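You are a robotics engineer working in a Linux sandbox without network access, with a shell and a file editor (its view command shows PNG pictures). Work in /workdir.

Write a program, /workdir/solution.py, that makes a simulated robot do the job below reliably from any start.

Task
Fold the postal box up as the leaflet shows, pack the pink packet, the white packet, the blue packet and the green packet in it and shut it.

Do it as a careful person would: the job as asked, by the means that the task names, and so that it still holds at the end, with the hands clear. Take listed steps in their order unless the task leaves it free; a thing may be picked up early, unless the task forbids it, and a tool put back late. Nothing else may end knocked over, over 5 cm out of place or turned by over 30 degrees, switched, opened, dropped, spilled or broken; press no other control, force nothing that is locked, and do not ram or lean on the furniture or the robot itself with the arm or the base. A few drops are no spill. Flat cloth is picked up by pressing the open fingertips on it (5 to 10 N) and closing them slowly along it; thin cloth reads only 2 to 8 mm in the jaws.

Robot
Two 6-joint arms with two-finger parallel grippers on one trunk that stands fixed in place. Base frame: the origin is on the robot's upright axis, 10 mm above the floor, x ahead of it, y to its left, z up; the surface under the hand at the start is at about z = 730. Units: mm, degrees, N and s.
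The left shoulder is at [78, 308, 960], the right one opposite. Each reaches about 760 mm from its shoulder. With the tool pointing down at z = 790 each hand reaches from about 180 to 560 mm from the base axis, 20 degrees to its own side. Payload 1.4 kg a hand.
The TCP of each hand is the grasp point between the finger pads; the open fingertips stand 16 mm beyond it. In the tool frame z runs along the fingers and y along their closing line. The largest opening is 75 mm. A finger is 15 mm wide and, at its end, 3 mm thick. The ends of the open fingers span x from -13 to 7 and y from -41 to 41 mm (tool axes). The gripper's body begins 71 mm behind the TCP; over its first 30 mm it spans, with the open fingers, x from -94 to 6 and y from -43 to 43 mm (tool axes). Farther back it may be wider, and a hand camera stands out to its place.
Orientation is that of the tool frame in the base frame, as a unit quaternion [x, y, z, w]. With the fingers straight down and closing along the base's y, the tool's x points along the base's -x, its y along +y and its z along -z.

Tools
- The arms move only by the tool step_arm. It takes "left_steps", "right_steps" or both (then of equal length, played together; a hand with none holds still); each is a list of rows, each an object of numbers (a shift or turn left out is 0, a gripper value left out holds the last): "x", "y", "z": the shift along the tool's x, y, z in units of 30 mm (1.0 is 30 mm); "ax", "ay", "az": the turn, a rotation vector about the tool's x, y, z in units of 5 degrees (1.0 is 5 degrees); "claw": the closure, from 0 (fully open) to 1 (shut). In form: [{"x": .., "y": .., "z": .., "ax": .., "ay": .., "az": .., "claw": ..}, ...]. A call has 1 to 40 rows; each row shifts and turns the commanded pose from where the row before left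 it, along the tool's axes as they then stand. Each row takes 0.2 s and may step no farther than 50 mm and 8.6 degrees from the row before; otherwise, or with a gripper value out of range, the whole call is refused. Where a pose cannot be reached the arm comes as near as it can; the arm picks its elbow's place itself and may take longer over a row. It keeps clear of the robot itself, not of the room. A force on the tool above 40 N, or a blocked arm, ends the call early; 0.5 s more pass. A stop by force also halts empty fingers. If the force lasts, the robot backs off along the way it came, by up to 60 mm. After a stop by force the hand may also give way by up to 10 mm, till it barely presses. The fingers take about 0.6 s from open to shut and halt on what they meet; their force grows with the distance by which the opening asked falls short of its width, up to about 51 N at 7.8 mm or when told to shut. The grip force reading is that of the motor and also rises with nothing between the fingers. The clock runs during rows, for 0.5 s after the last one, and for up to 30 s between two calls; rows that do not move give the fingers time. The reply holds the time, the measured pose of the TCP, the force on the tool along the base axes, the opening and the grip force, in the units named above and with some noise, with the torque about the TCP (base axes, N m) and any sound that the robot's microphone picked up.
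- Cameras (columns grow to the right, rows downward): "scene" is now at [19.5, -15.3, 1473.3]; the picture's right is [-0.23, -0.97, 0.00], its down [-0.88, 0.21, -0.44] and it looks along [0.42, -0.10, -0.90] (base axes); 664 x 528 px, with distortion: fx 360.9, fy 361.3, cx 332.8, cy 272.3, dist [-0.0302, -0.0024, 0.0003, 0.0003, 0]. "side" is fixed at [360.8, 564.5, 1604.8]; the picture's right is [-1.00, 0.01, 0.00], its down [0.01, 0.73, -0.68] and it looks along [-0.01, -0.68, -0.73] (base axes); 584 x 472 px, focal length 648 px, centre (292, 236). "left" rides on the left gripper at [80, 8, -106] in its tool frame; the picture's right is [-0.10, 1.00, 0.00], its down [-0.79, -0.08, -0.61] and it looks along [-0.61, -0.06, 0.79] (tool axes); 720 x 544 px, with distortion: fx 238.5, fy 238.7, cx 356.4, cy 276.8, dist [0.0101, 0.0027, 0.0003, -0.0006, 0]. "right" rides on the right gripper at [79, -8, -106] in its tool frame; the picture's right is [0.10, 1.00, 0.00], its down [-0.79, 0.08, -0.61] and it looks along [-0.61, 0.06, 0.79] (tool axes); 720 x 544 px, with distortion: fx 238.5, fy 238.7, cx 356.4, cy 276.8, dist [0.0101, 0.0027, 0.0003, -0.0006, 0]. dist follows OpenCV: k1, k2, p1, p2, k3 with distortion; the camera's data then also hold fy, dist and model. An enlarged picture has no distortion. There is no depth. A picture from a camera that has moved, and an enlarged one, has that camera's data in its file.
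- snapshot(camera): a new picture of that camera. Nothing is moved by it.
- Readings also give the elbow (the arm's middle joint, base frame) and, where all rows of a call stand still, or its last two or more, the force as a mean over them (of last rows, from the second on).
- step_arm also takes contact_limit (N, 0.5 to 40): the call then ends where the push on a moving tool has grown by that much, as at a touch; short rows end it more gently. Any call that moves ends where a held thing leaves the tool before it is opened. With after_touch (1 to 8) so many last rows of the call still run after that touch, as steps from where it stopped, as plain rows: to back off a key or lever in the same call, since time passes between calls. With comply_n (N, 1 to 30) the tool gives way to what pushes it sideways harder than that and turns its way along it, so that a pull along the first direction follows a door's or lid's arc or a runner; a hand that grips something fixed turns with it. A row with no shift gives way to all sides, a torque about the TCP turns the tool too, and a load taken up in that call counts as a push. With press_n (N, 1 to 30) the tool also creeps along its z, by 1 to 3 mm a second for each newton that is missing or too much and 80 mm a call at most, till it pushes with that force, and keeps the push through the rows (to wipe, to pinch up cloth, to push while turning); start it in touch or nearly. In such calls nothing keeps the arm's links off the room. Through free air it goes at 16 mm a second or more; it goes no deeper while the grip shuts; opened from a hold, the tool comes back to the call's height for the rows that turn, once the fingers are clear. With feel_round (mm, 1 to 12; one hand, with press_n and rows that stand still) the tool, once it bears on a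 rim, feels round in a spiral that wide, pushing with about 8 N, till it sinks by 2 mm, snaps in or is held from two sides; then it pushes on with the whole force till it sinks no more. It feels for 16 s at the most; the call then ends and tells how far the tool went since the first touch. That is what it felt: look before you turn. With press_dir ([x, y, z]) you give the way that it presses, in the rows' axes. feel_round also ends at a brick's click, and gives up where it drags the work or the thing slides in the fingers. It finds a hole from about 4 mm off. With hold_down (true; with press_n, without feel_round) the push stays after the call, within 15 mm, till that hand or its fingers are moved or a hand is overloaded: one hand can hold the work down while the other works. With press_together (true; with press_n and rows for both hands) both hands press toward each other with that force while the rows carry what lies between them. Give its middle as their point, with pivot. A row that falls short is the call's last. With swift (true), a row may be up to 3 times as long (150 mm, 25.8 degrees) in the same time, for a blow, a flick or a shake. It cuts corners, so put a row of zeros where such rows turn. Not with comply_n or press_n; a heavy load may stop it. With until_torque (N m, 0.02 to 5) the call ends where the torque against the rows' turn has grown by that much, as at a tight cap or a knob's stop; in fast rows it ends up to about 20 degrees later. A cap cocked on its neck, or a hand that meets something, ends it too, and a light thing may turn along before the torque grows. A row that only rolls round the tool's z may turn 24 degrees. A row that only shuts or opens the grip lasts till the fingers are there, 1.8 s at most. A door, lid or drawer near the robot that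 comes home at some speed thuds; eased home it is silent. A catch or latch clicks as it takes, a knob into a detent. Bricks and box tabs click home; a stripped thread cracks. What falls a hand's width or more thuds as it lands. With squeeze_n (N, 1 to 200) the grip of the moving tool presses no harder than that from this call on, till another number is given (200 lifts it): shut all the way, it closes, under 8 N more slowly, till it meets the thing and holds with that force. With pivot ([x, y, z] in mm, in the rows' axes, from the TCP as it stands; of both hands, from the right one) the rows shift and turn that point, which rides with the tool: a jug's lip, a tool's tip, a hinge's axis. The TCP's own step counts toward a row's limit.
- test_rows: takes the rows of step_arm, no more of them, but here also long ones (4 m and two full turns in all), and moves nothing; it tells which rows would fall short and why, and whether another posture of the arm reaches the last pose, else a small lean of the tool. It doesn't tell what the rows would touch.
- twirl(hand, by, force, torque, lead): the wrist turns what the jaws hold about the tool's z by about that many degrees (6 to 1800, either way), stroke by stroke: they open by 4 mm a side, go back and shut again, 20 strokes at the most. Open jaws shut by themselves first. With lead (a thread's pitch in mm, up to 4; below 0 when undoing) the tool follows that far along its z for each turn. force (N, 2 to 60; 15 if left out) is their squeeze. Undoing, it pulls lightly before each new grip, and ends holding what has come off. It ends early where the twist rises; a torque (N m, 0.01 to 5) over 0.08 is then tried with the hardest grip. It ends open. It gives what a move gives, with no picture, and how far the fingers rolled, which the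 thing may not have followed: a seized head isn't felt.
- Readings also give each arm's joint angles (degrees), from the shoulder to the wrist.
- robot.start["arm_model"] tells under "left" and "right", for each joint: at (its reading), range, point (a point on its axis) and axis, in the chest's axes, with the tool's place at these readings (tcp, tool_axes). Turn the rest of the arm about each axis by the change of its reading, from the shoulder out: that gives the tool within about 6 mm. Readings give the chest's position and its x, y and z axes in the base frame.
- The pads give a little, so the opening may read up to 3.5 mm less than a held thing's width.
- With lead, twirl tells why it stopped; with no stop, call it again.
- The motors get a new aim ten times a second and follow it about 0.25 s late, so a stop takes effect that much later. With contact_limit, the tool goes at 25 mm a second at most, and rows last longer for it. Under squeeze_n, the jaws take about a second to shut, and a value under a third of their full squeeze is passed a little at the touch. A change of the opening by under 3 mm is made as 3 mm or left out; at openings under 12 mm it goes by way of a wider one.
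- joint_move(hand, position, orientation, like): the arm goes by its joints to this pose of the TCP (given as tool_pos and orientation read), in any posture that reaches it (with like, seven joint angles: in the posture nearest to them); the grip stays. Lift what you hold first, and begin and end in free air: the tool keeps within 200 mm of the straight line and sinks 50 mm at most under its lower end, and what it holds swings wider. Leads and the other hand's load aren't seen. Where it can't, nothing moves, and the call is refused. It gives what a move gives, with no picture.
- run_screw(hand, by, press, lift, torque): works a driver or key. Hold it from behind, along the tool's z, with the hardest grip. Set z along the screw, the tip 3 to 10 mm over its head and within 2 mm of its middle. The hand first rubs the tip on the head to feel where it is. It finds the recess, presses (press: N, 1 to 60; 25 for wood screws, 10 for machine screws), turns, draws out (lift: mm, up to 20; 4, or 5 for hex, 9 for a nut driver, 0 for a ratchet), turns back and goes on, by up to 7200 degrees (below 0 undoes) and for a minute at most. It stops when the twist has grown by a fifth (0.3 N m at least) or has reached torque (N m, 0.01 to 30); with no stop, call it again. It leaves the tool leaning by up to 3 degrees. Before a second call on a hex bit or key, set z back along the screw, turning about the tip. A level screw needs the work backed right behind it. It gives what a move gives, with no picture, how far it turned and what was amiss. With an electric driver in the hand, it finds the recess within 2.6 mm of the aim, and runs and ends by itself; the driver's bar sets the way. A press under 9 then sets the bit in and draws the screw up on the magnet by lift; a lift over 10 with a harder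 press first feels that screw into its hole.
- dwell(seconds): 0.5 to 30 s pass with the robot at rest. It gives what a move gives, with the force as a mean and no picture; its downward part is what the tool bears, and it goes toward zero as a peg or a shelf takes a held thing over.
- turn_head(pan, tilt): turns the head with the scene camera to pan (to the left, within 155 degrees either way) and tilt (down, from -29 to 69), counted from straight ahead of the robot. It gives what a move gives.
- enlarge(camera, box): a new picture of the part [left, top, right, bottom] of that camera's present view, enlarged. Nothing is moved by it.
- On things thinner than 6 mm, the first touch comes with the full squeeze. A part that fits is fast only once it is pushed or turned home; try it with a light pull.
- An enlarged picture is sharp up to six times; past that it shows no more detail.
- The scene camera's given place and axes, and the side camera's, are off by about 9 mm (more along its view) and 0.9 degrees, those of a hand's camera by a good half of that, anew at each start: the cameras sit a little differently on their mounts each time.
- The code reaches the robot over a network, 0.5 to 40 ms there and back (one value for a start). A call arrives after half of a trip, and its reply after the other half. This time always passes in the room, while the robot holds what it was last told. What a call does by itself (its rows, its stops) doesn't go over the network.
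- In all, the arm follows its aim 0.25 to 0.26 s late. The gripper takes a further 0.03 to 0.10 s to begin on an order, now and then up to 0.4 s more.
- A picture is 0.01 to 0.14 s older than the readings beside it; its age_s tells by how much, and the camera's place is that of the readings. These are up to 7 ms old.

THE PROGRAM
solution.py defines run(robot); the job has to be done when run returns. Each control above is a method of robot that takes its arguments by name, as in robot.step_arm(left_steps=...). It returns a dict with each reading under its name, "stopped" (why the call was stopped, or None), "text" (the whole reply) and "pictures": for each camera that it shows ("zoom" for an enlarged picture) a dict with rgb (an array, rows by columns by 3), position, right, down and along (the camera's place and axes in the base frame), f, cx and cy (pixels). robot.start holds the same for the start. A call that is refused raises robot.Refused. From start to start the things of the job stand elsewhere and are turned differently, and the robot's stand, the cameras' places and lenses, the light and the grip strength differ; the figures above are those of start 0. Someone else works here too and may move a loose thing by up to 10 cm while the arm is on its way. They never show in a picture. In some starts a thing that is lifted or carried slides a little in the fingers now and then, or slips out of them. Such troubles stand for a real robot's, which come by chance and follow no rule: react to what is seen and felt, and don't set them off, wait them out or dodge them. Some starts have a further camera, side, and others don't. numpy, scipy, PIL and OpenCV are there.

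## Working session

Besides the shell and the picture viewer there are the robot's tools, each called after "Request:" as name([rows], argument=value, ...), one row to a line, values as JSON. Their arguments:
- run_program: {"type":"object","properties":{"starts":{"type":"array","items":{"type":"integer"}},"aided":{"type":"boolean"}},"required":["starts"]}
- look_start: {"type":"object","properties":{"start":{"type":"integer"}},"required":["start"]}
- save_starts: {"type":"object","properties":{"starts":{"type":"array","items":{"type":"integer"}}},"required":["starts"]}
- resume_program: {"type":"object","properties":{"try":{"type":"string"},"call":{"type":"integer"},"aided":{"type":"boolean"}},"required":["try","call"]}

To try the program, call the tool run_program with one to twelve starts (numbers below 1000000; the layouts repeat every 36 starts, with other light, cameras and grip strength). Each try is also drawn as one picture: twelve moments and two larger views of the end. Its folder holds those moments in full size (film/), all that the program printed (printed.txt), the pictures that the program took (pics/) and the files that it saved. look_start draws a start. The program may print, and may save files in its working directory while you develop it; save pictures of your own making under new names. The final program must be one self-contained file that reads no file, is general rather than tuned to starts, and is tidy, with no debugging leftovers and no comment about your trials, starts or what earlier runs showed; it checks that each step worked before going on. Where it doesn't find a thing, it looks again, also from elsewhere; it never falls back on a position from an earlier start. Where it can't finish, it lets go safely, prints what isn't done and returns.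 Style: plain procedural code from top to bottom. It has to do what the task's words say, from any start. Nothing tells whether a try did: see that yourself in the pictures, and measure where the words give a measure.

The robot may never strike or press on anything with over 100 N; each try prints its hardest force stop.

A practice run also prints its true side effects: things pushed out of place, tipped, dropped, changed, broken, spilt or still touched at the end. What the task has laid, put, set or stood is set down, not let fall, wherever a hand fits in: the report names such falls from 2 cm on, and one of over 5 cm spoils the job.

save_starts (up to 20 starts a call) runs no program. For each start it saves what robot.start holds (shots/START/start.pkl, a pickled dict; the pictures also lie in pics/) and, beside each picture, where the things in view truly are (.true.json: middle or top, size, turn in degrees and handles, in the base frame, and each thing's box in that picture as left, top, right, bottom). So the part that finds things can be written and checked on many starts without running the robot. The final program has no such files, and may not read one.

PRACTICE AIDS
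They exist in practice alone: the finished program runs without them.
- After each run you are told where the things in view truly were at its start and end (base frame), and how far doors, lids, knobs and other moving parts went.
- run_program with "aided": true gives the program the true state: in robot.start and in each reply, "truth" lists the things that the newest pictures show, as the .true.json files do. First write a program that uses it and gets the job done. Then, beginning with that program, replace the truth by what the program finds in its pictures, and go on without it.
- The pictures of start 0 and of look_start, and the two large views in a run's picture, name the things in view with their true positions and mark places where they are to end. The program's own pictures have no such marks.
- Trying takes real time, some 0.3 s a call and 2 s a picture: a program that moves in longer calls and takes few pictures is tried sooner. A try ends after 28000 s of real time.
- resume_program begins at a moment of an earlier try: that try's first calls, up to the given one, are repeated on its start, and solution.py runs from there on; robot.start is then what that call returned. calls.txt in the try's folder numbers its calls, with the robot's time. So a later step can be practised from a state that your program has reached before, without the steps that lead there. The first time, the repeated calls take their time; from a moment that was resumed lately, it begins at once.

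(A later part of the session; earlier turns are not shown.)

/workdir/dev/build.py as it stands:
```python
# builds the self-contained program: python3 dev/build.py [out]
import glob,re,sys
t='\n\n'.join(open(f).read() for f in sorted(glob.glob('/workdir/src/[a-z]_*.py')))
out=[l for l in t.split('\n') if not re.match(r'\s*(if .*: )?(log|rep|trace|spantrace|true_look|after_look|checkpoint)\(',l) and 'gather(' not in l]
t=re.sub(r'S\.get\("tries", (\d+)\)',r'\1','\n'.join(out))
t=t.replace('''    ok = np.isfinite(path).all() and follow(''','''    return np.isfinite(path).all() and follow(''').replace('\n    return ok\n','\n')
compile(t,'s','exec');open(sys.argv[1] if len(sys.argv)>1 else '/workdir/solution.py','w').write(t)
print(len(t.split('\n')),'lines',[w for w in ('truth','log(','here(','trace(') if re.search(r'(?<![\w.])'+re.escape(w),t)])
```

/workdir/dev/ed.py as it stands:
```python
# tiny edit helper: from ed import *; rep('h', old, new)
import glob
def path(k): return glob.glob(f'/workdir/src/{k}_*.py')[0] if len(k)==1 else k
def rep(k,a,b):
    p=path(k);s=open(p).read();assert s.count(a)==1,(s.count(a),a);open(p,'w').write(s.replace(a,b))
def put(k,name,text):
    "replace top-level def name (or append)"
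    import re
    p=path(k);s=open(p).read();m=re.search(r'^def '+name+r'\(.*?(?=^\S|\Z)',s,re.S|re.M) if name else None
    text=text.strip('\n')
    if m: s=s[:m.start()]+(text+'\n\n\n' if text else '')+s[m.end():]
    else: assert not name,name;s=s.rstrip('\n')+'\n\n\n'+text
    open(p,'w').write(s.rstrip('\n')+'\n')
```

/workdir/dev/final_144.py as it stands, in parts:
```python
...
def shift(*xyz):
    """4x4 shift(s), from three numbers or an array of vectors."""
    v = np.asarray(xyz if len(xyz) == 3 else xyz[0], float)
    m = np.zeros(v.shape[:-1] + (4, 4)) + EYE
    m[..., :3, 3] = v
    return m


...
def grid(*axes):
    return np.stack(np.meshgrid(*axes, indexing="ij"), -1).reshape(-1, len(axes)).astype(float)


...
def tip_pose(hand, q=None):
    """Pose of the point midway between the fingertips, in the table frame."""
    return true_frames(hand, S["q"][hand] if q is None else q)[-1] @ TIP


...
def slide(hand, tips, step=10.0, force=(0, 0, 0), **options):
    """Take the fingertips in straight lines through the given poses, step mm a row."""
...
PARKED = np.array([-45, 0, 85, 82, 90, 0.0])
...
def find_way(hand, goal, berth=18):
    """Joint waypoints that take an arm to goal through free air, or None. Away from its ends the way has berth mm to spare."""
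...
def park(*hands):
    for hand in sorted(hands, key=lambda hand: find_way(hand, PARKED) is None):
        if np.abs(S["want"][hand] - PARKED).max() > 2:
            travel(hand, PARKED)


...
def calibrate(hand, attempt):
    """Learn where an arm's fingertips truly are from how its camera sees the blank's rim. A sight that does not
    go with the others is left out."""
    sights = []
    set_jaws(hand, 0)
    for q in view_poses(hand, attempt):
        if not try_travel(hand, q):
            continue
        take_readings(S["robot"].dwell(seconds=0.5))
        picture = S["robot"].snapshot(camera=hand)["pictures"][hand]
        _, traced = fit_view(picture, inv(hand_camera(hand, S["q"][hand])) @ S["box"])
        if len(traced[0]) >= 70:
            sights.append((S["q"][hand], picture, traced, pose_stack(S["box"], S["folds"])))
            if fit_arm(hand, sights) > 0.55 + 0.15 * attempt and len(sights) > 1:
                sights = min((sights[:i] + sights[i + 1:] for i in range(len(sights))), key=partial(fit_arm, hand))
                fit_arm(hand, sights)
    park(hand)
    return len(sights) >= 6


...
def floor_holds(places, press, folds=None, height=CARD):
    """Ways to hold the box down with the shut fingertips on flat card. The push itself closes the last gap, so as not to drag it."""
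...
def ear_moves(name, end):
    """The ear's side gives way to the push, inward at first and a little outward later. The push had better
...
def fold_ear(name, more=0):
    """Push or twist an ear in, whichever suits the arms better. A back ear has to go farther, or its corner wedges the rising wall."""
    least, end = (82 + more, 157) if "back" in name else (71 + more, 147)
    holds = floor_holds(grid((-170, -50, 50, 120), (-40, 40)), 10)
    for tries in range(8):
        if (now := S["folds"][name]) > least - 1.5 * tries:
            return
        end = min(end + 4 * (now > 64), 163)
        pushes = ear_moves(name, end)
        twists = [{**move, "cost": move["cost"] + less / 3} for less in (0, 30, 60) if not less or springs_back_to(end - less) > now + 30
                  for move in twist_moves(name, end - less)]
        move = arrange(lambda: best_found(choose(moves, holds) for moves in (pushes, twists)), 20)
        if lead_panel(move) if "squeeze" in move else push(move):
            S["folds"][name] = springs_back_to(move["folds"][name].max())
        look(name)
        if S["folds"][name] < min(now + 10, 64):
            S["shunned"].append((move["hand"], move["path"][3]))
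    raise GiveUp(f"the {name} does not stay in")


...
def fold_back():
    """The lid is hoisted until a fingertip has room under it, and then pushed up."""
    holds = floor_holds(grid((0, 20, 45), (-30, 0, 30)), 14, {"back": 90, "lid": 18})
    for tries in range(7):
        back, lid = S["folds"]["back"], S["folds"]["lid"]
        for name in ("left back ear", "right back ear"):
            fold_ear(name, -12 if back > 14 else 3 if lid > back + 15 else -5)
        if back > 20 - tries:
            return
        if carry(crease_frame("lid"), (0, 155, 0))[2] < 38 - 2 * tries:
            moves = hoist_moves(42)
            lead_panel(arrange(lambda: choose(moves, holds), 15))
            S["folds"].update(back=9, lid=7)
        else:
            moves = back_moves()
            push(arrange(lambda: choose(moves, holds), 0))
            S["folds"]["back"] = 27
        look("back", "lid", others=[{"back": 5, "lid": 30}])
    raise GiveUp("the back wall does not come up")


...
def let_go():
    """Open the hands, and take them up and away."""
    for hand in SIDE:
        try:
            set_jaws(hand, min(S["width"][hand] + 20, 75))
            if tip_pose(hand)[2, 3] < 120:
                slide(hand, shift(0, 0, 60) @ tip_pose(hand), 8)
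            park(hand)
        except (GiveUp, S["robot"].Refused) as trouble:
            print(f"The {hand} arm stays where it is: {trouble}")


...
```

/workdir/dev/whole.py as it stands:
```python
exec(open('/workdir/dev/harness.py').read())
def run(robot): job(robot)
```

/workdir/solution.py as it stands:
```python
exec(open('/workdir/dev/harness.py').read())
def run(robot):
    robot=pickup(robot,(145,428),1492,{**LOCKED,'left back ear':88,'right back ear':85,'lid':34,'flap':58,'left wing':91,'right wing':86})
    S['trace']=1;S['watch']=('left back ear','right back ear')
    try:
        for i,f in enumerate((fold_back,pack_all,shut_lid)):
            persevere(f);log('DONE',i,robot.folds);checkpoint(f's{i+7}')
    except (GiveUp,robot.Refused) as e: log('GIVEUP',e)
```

```bash
cd /workdir; d=$(ls -d runs/* | sort | tail -1); echo $d; cat $d/o.txt | cut -c1-170 | sed 's/ LBE nan RBE nan//' | grep -v " LS 8[0-9]/8[0-9] LBE"
```

```text
runs/151_start428
[1494] settle False 0.1
[1495] settle False 0.1
[1500] pickup [ 423.4 -156.6   56.3] front 90 top 78 inner 102 back 2 lid 26 flap 58 RS 89 RFE 90 RBE 85 RW 86 LS 89 LFE 90 LBE 81 LW 92
[1502] look [ 424. -156.   56.] err [0.8 0.3 0.1] 0.91 1.00 
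[1502] push right 47.0
[1511] 3 LBE 90/91 LS 90/89 LBE 91 RBE nan | err -0 4 -2 | F -1 0 2 w 0 39 | box -1 -0 -0 0
[1526] look [ 430. -138.   64.] err [ 0.8 -0.2  0.1] 0.90 1.00 inner 102/98 LBE 89/90
[1526] lead right 56.6
[1534] 1 RBE 82/85 RS 89/90 LBE 90 RBE 85 | err -0 -0 0 | F 0 -1 4 w 30 0 | box -1 0 -0 0
[1535] 1 RBE 82/85 RS 89/90 LBE 90 RBE 85 | err -0 2 -1 | F 0 0 -0 w 30 0 | box -1 0 -0 0
[1537] 2 RBE 98/92 RS 89/90 LBE 90 RBE 92 | err 0 -1 -0 | F -0 -0 -0 w 2 29 | box 10 6 5 0
[1538] 3 RBE 114/98 RS 89/90 LBE 90 RBE 98 | err -1 0 -1 | F -0 0 0 w 2 29 | box 25 26 15 0
[1539] 4 RBE 129/113 RS 89/90 LBE 90 RBE 113 | err 1 -1 0 | F -0 -0 -0 w 2 29 | box 28 28 16 0
[1540] 5 RBE 145/129 RS 89/90 LBE 90 RBE 129 | err 0 1 1 | F 0 0 -0 w 2 28 | box 27 29 16 0
[1541] 6 RBE 161/144 RS 89/90 LBE 90 RBE 144 | err -1 -1 0 | F 0 -0 1 w 2 29 | box 28 28 16 0
[1542] 6 RBE 161/145 RS 89/90 LBE 90 RBE 145 | err 1 2 -0 | F -0 0 0 w 2 29 | box 27 29 16 0
[1550] look [ 411. -102.   81.] err [-0.  -0.6  0.6] 0.94 1.00 inner 102/98 RBE 73/72
[1552] look [ 411. -102.   81.] err [ 0.  -0.7  0.6] 0.94 1.00 inner 102/98 RBE 72/72
[1552] lead right 56.6
[1559] 1 RBE 72/72 RS 89/90 LBE nan RBE 72 | err 0 -0 -0 | F -0 -1 3 w 30 0 | box -0 1 -1 0
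[1560] 1 RBE 72/72 RS 89/90 LBE nan RBE 72 | err -1 3 -1 | F -0 -0 1 w 30 0 | box -0 1 -1 0
[1562] 2 RBE 90/84 RS 89/90 LBE nan RBE 84 | err -0 1 -1 | F -0 0 0 w 2 28 | box 11 9 6 0
[1563] 3 RBE 108/102 RS 89/90 LBE 90 RBE 102 | err -0 1 0 | F -0 -0 0 w 2 29 | box 12 9 5 0
[1564] 4 RBE 127/120 RS 89/90 LBE 90 RBE 120 | err 0 -1 -0 | F 0 0 0 w 2 29 | box 12 7 5 0
[1565] 5 RBE 145/139 RS 89/90 LBE 90 RBE 139 | err 0 -0 0 | F -0 -1 2 w 2 28 | box 13 9 5 0
[1566] 6 RBE 163/157 RS 89/90 LBE 90 RBE 157 | err 1 0 1 | F 0 -0 1 w 2 28 | box 13 10 5 0
[1567] 6 RBE 163/158 RS 89/90 LBE 90 RBE 158 | err 1 1 -0 | F -0 -1 0 w 2 29 | box 13 10 5 0
[1575] look [399. -90.  87.] err [-0.1 -0.5  0. ] 0.93 1.00 inner 102/98 RBE 86/84
[1575] push right 1.6
[1583] 2 back 2/nan lid 26/26 LBE 90 RBE nan | err 1 2 -1 | F 1 -1 -1 w 0 39 | box 0 0 -0 0
[1584] 3 back 8/nan lid 52/52 LBE 90 RBE nan | err 3 -1 3 | F 1 -0 -0 w 0 38 | box 0 0 -0 0
[1585] 4 back 11/11 lid 66/67 | err 1 1 2 | F 1 -0 -1 w 0 39 | box 0 0 -0 0
[1586] 5 back 12/12 lid 70/70 | err -0 2 -4 | F 3 -0 -1 w 0 39 | box 0 0 -0 0
[1587] 6 back 13/12 lid 72/74 LBE nan RBE 84 | err 0 1 0 | F 3 -1 -1 w 0 40 | box 0 0 -0 0
[1589] 7 back 14/12 lid 70/69 LBE 90 RBE 84 | err -1 -1 -1 | F 4 -1 -1 w 0 39 | box 0 0 -0 0
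[1590] 8 back 17/12 lid 60/54 LBE 90 RBE 84 | err -3 -5 -0 | F 6 -2 -2 w 0 39 | box 0 0 -0 0
[1591] 9 back 23/16 lid 50/50 LBE 90 RBE 84 | err -3 -2 -0 | F 8 -1 -2 w 0 39 | box 1 1 -0 0
[1592] 10 back 36/19 lid 38/49 LBE 90 RBE 84 | err -5 2 -3 | F 10 -1 -2 w 0 39 | box 7 1 -2 0
[1593] 11 back 52/28 lid 33/40 LBE 90 RBE 84 | err -5 4 -5 | F 12 -2 -2 w 0 40 | box 10 1 -3 0
[1594] 12 back 68/59 lid 33/35 LBE 90 RBE 87 | err 5 2 6 | F 11 -2 -3 w 0 39 | box 12 0 -3 0
[1595] 13 back 84/81 lid 33/35 LBE 90 RBE 89 | err 10 0 7 | F 6 -1 -5 w 0 39 | box 12 0 -3 0
[1596] 14 back 62/53 lid 33/35 LBE 90 RBE 89 | err 0 -3 -1 | F -1 0 1 w 0 39 | box 12 0 -3 0
[1597] 15 back 50/44 lid 33/36 | err 1 0 -1 | F -4 2 4 w 0 39 | box 12 0 -3 0
[1599] 16 back 40/nan lid 33/36 LBE 90 RBE nan | err -4 -1 -1 | F -2 1 2 w 0 39 | box 12 0 -3 0
[1600] 16 back 40/nan lid 33/36 LBE 90 RBE nan | err -1 0 -0 | F 1 -1 0 w 0 39 | box 12 0 -3 0
[1606] look [399. -78.  84.] err [-0.4  0.3  0.1] 0.93 1.00 inner 102/98 back 33/32 lid 34/35
[1606] DONE 0 {'flap': 58.4, 'left wing': 91.6, 'lid': 35.3, 'right wing': 86.2, 'left back ear': 90.1, 'back': 31.8, 'right back ear': 88.9, 'top': 81.4, 'front': 89.5, 
[1606] CHECKPOINT s7
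[1607] look [398. -78.  84.] err [-0.5  0.6  0.2] 0.93 1.00 inner 102/98 back 33/32
[1611] there pink [ 2.2  0.5 -2.5] 
[1613] grip pink left 58.8 43.8
[1613] way (44, 79)
[1617] put pink 43.8 [1.1 0.6 1.4]
[1621] look [398. -81.  85.] err [0.5 0.3 0.4] 0.91 1.00 inner 102/98 back 31/31
[1623] look [398. -81.  85.] err [0.3 0.2 0.3] 0.91 1.00 inner 102/98 back 31/31
[1627] there white [ 0.6 -0.  -0.7] 
[1629] grip white right 57.8 41.4
[1629] way (87, 184)
[1635] put white 41.4 [-0.9  2.3  3.6]
[1639] look [398. -81.  85.] err [0.3 0.2 0.3] 0.89 1.00 inner 102/98 back 31/31
[1641] look [398. -82.  84.] err [0.2 0.1 0.1] 0.89 1.00 inner 102/98 back 32/31 flap 54/58
[1645] there blue [-2.3  3.1  5.1] 
[1647] grip blue left 36.0 47.0
[1647] way (36, 87)
[1650] put blue 47.0 [-0.6  0.9  0.8]
[1654] look [398. -81.  85.] err [-0.4  0.4  0.3] 0.87 1.00 inner 102/98 back 32/31 flap 54/58
[1656] look [398. -81.  85.] err [-0.3 -0.   0.3] 0.87 1.00 inner 102/98 back 31/31
[1660] there green [ 1.6  0.3 -5.1] 
[1662] grip green left 26.6 41.8
[1662] way (35, 81)
[1665] put green 41.8 [0.7 1.9 2. ]
[1669] look [398. -81.  85.] err [-0.4  0.   0.3] 0.84 1.00 inner 102/98 back 31/31
[1670] DONE 1 {'flap': 58.4, 'left wing': 91.6, 'lid': 34.5, 'right wing': 86.2, 'left back ear': 90.1, 'back': 30.8, 'right back ear': 88.9, 'top': 81.4, 'front': 89.5, 
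[1670] CHECKPOINT s8
[1670] shut right 35.0
[1679] 2 back 31/32 lid 34/34 LBE 90 RBE 89 | err 0 5 -2 | F 1 -0 0 w 0 42 | box -1 -0 -0 0
[1681] 3 back 41/50 lid 35/38 LBE 90 RBE 89 | err 6 2 6 | F 1 1 -0 w 0 42 | box -3 -0 -0 0
[1683] 4 back 51/53 lid 36/40 LBE 90 RBE 89 | err 0 -0 1 | F 2 1 -1 w 0 42 | box -2 -0 -0 0
[1685] 5 back 61/61 lid 37/45 LBE 90 RBE 89 | err -1 -0 -2 | F 2 0 -1 w 0 42 | box -3 -0 -0 0
[1686] 6 back 70/68 lid 38/49 LBE 90 RBE 89 | err -2 -2 -1 | F 3 0 -2 w 0 42 | box -3 -0 -0 0
[1687] 7 back 80/77 lid 39/52 LBE 90 RBE 89 | err -2 -2 -2 | F 3 0 -2 w 0 42 | box -3 -0 -0 0
[1688] 8 back 90/88 lid 40/55 LBE 90 RBE 89 | err -2 2 -4 | F 2 0 -1 w 0 42 | box -2 2 -0 0
[1689] 9 back 90/85 lid 40/55 LBE 90 RBE 89 | err 1 -1 0 | F 1 0 0 w 0 42 | box -2 1 -0 0
[1690] 10 back 90/84 lid 40/55 LBE 90 RBE 89 | err 0 -1 1 | F 2 0 0 w 0 43 | box -2 1 -0 0
[1691] 11 back 90/84 lid 40/55 LBE 90 RBE 89 | err 1 -1 -0 | F 1 0 1 w 0 42 | box -2 1 -0 0
[1692] 12 back 90/83 lid 41/55 LBE 90 RBE 89 | err -0 -0 -0 | F 1 0 -1 w 0 42 | box -2 1 -0 0
[1693] 13 back 90/84 lid 48/58 LBE 90 RBE 89 | err -0 -0 1 | F 1 0 -1 w 0 42 | box -2 1 -0 0
[1695] 14 back 90/87 lid 55/61 LBE 90 RBE nan | err -1 -1 -1 | F 2 0 -2 w 0 42 | box -2 1 -0 0
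[1696] 15 back 90/90 lid 62/63 LBE 90 RBE nan | err -2 -1 -2 | F 2 0 -2 w 0 42 | box -2 1 -0 0
[1697] 15 back 90/90 lid 62/64 LBE 90 RBE nan | err -0 1 -1 | F 2 0 -1 w 0 42 | box -2 1 -0 0
[1702] 1 back 90/90 lid 62/64 flap 56/58 LBE 90 RBE 90 | err 0 0 -4 | F 0 0 3 w 75 0 | box -2 1 -0 0
[1703] 2 back 90/90 lid 67/69 flap 56/58 LBE 90 RBE 90 | err 3 3 -3 | F 1 0 3 w 75 0 | box -2 1 -0 0
[1704] 2 back 90/89 lid 67/68 flap 56/58 LBE 90 RBE 90 | err -0 -2 2 | F 1 0 2 w 75 0 | box -2 1 -0 0
[1710] 3 back 90/89 lid 66/70 flap 56/58 LBE 90 RBE 90 | err 4 1 -4 | F 0 0 -1 w 75 0 | box 2 1 -0 0
[1712] 4 back 90/88 lid 66/71 flap 72/70 LBE 90 RBE 89 | err 2 2 -3 | F -1 0 2 w 75 0 | box 3 1 -0 0
[1714] 5 back 90/85 lid 66/71 flap 90/97 LBE 90 RBE 89 | err -6 1 0 | F -1 1 2 w 66 1 | box 3 0 -1 0
[1716] 6 back 90/84 lid 66/69 flap 108/110 LBE 89 RBE 89 | err -7 0 4 | F -3 -0 -2 w 61 1 | box 4 0 -1 0
[1717] 7 back 90/84 lid 68/67 flap 110/114 LBE 89 RBE 89 | err -12 -0 9 | F -2 -1 -5 w 59 4 | box 5 -1 -1 0
[1718] 8 back 90/85 lid 72/72 flap 106/117 LBE 89 RBE 89 | err -9 -1 6 | F -1 -1 -7 w 58 3 | box 5 -1 -1 0
[1719] 9 back 90/86 lid 77/82 flap 106/114 LBE 89 RBE 89 | err -1 -2 -3 | F -0 -0 -3 w 58 3 | box 5 -1 -1 0
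[1720] 10 back 90/87 lid 81/83 flap 106/113 LBE 89 RBE 89 | err -1 -1 0 | F -1 -0 -3 w 58 3 | box 5 -1 -1 0
[1722] 10 back 90/87 lid 81/84 flap 106/113 LBE 89 RBE 89 | err -1 -2 -1 | F 0 0 0 w 59 4 | box 5 -1 -1 0
[1724] 11 back 90/87 lid 82/85 flap 90/91 LBE 89 RBE 89 | err -3 0 -1 | F 1 0 -3 w 75 0 | box 7 -0 -0 0
[1725] 12 back 90/88 lid 84/90 flap 90/89 LBE 90 RBE 89 | err 3 3 -8 | F 1 0 -2 w 75 0 | box 7 -0 -0 0
[1726] 13 back 90/88 lid 87/90 flap 90/89 LBE 90 RBE 89 | err -0 3 -3 | F 1 -0 -1 w 75 0 | box 7 -0 -0 0
[1727] 14 back 90/88 lid 89/93 flap 90/87 LBE 90 RBE 89 | err -1 1 -2 | F 1 -0 0 w 75 0 | box 7 -0 -0 0
[1728] 14 back 90/88 lid 89/93 flap 90/87 LBE 90 RBE 89 | err 3 0 -2 | F 1 0 3 w 75 0 | box 8 -0 -0 0
[1734] look [398. -73.  84.] err [-0.3  0.6 -0.3] 0.90 1.00 inner 102/98 back 88/88 lid 91/93 flap 87/87 RBE 83/89 RW 79/88 LBE 82/89
[1739] press [ 45.6 -15.3  47.9]
[1743] look [398. -73.  84.] err [-0.3  0.7 -0.3] 0.90 1.00 inner 102/98 lid 92/94 RBE 81/89 RW 107/88 LBE 82/89 LW 96/91
[1743] DONE 2 {'flap': 85.4, 'left wing': 90.8, 'lid': 94.4, 'right wing': 87.8, 'left back ear': 89.4, 'back': 87.6, 'right back ear': 89.4, 'top': 81.5, 'front': 89.5, 
[1743] CHECKPOINT s9
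```

```bash
cd /workdir/dev; cat > e_.py <<'E'
from ed import *
rep('k','''    holds = floor_holds(grid((-170, -50, 50, 120), (-40, 40)), 10)
    for tries in range(8):''','''    for tries in range(8):''')
rep('k','''        pushes = ear_moves(name, end)
''','''        holds = floor_holds(grid((-170, -50, 50, 120), (-40, 40)), 16 if tries or now > 30 else 10)
        pushes = ear_moves(name, end)
''')
rep('k','''"""Open the hands, and take them up and away."""''','''"""Open the hands, and take them up and away. One that is hemmed in is first drawn back along its fingers."""''')
rep('k','''            park(hand)
        except''','''            if find_way(hand, PARKED, 12) is None:
                slide(hand, tip_pose(hand) @ shift(0, 0, -50), 8)
            park(hand)
        except''')
rep('k','''"""The lid is hoisted until a fingertip has room under it, and then pushed up."""''','''"""The lid is hoisted until a fingertip has room under it, and then pushed up. An ear that wedges the wall makes the lid bend instead."""''')
E
python3 e_.py; cd ..; cp -r src dev/src_152; cp dev/whole.py solution.py; cat dev/dryall; time timeout 400 dev/dryall 0 7 32 2>&1 | tail -8; python3 dev/build.py; diff dev/final_144.py solution.py; cp solution.py dev/final_152.py
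```

```text
#!/bin/bash
cd /workdir; export OMP_NUM_THREADS=1 OPENBLAS_NUM_THREADS=1
echo "$@" | xargs -n1 -P2 timeout 500 python3 dev/dry.py L 2>&1 | sort -n | tail -40
0 109 s place 6 tow 6 aside 5 draw 0 low push16 push22 lead26 | ok ['9']
7 94 s place 6 tow 6 aside 3 draw 0 low push24 push26 roll36 | ok ['9']
32 67 s place 5 tow 5 aside 2 draw 0 low push12 push20 lead26 | ok ['9']
2356 lines []
1646a1647,1656
> def scoop_moves():
>     """A lid whose crease has given way cannot raise the back wall, so the fingertips slide down it, push the wall itself from below,
>     and leave along the lid. A step: the angles of wall and lid, the fingertips' place out from the lid's crease, and the push."""
>     back, lid, outs, pushes = np.array([
>         (S["folds"]["back"], S["folds"]["lid"], 155, 0), (8, 52, 135, 1), (11, 66, 105, 1.5), (12, 70, 72, 2), (13, 72, 45, 2.5), (14, 70, 22, 3),
>         (17, 60, 3, 4), (23, 50, -6, 4.5), (36, 38, -11, 5), (52, 33, -11, 5), (68, 33, -11, 5), (84, 33, -11, 5),
>         (62, 33, 20, 2), (50, 33, 80, 1), (40, 33, 155, 0)]).T
>     return push_moves("lid", {"back": np.maximum(back, back[0]), "lid": lid}, pushes, [(0, outs), (-25, outs), (25, outs)], (0, 0.3), ("flap", "back"))
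> 
> 
2148,2149c2158
<     least, end = (82 + more, 157) if "back" in name else (71 + more, 147)
<     holds = floor_holds(grid((-170, -50, 50, 120), (-40, 40)), 10)
---
>     least, end = (81 + more, 157) if "back" in name else (70 + more, 147)
2151c2160
<         if (now := S["folds"][name]) > least - 1.5 * tries:
---
>         if (now := S["folds"][name]) > least - tries ** 2 / 4:
2153a2163
>         holds = floor_holds(grid((-170, -50, 50, 120), (-40, 40)), 16 if tries or now > 30 else 10)
2192c2202
<                 fold_ear(name, -9)
---
>                 fold_ear(name, -8)
2229c2239
<     """The lid is hoisted until a fingertip has room under it, and then pushed up."""
---
>     """The lid is hoisted until a fingertip has room under it, and then pushed up. An ear that wedges the wall makes the lid bend instead."""
2234c2244
<             fold_ear(name, -12 if back > 14 else 3 if lid > back + 15 else -5)
---
>             fold_ear(name, -11 if back > 14 else 3 if lid > back + 15 else -1.5)
2240a2251,2254
>         elif lid > back + 15:
>             moves, far_holds = scoop_moves(), floor_holds(grid((40, 46), (-40, 0, 40)), 16, {"back": 80, "lid": 42})
>             push(arrange(lambda: choose(moves, far_holds), 0))
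>             S["folds"].update(back=32, lid=34)
2297c2311
<     """Open the hands, and take them up and away."""
---
>     """Open the hands, and take them up and away. One that is hemmed in is first drawn back along its fingers."""
2302a2317,2318
>             if find_way(hand, PARKED, 12) is None:
>                 slide(hand, tip_pose(hand) @ shift(0, 0, -50), 8)
real	2m42.484s
user	4m10.097s
sys	0m16.835s
```

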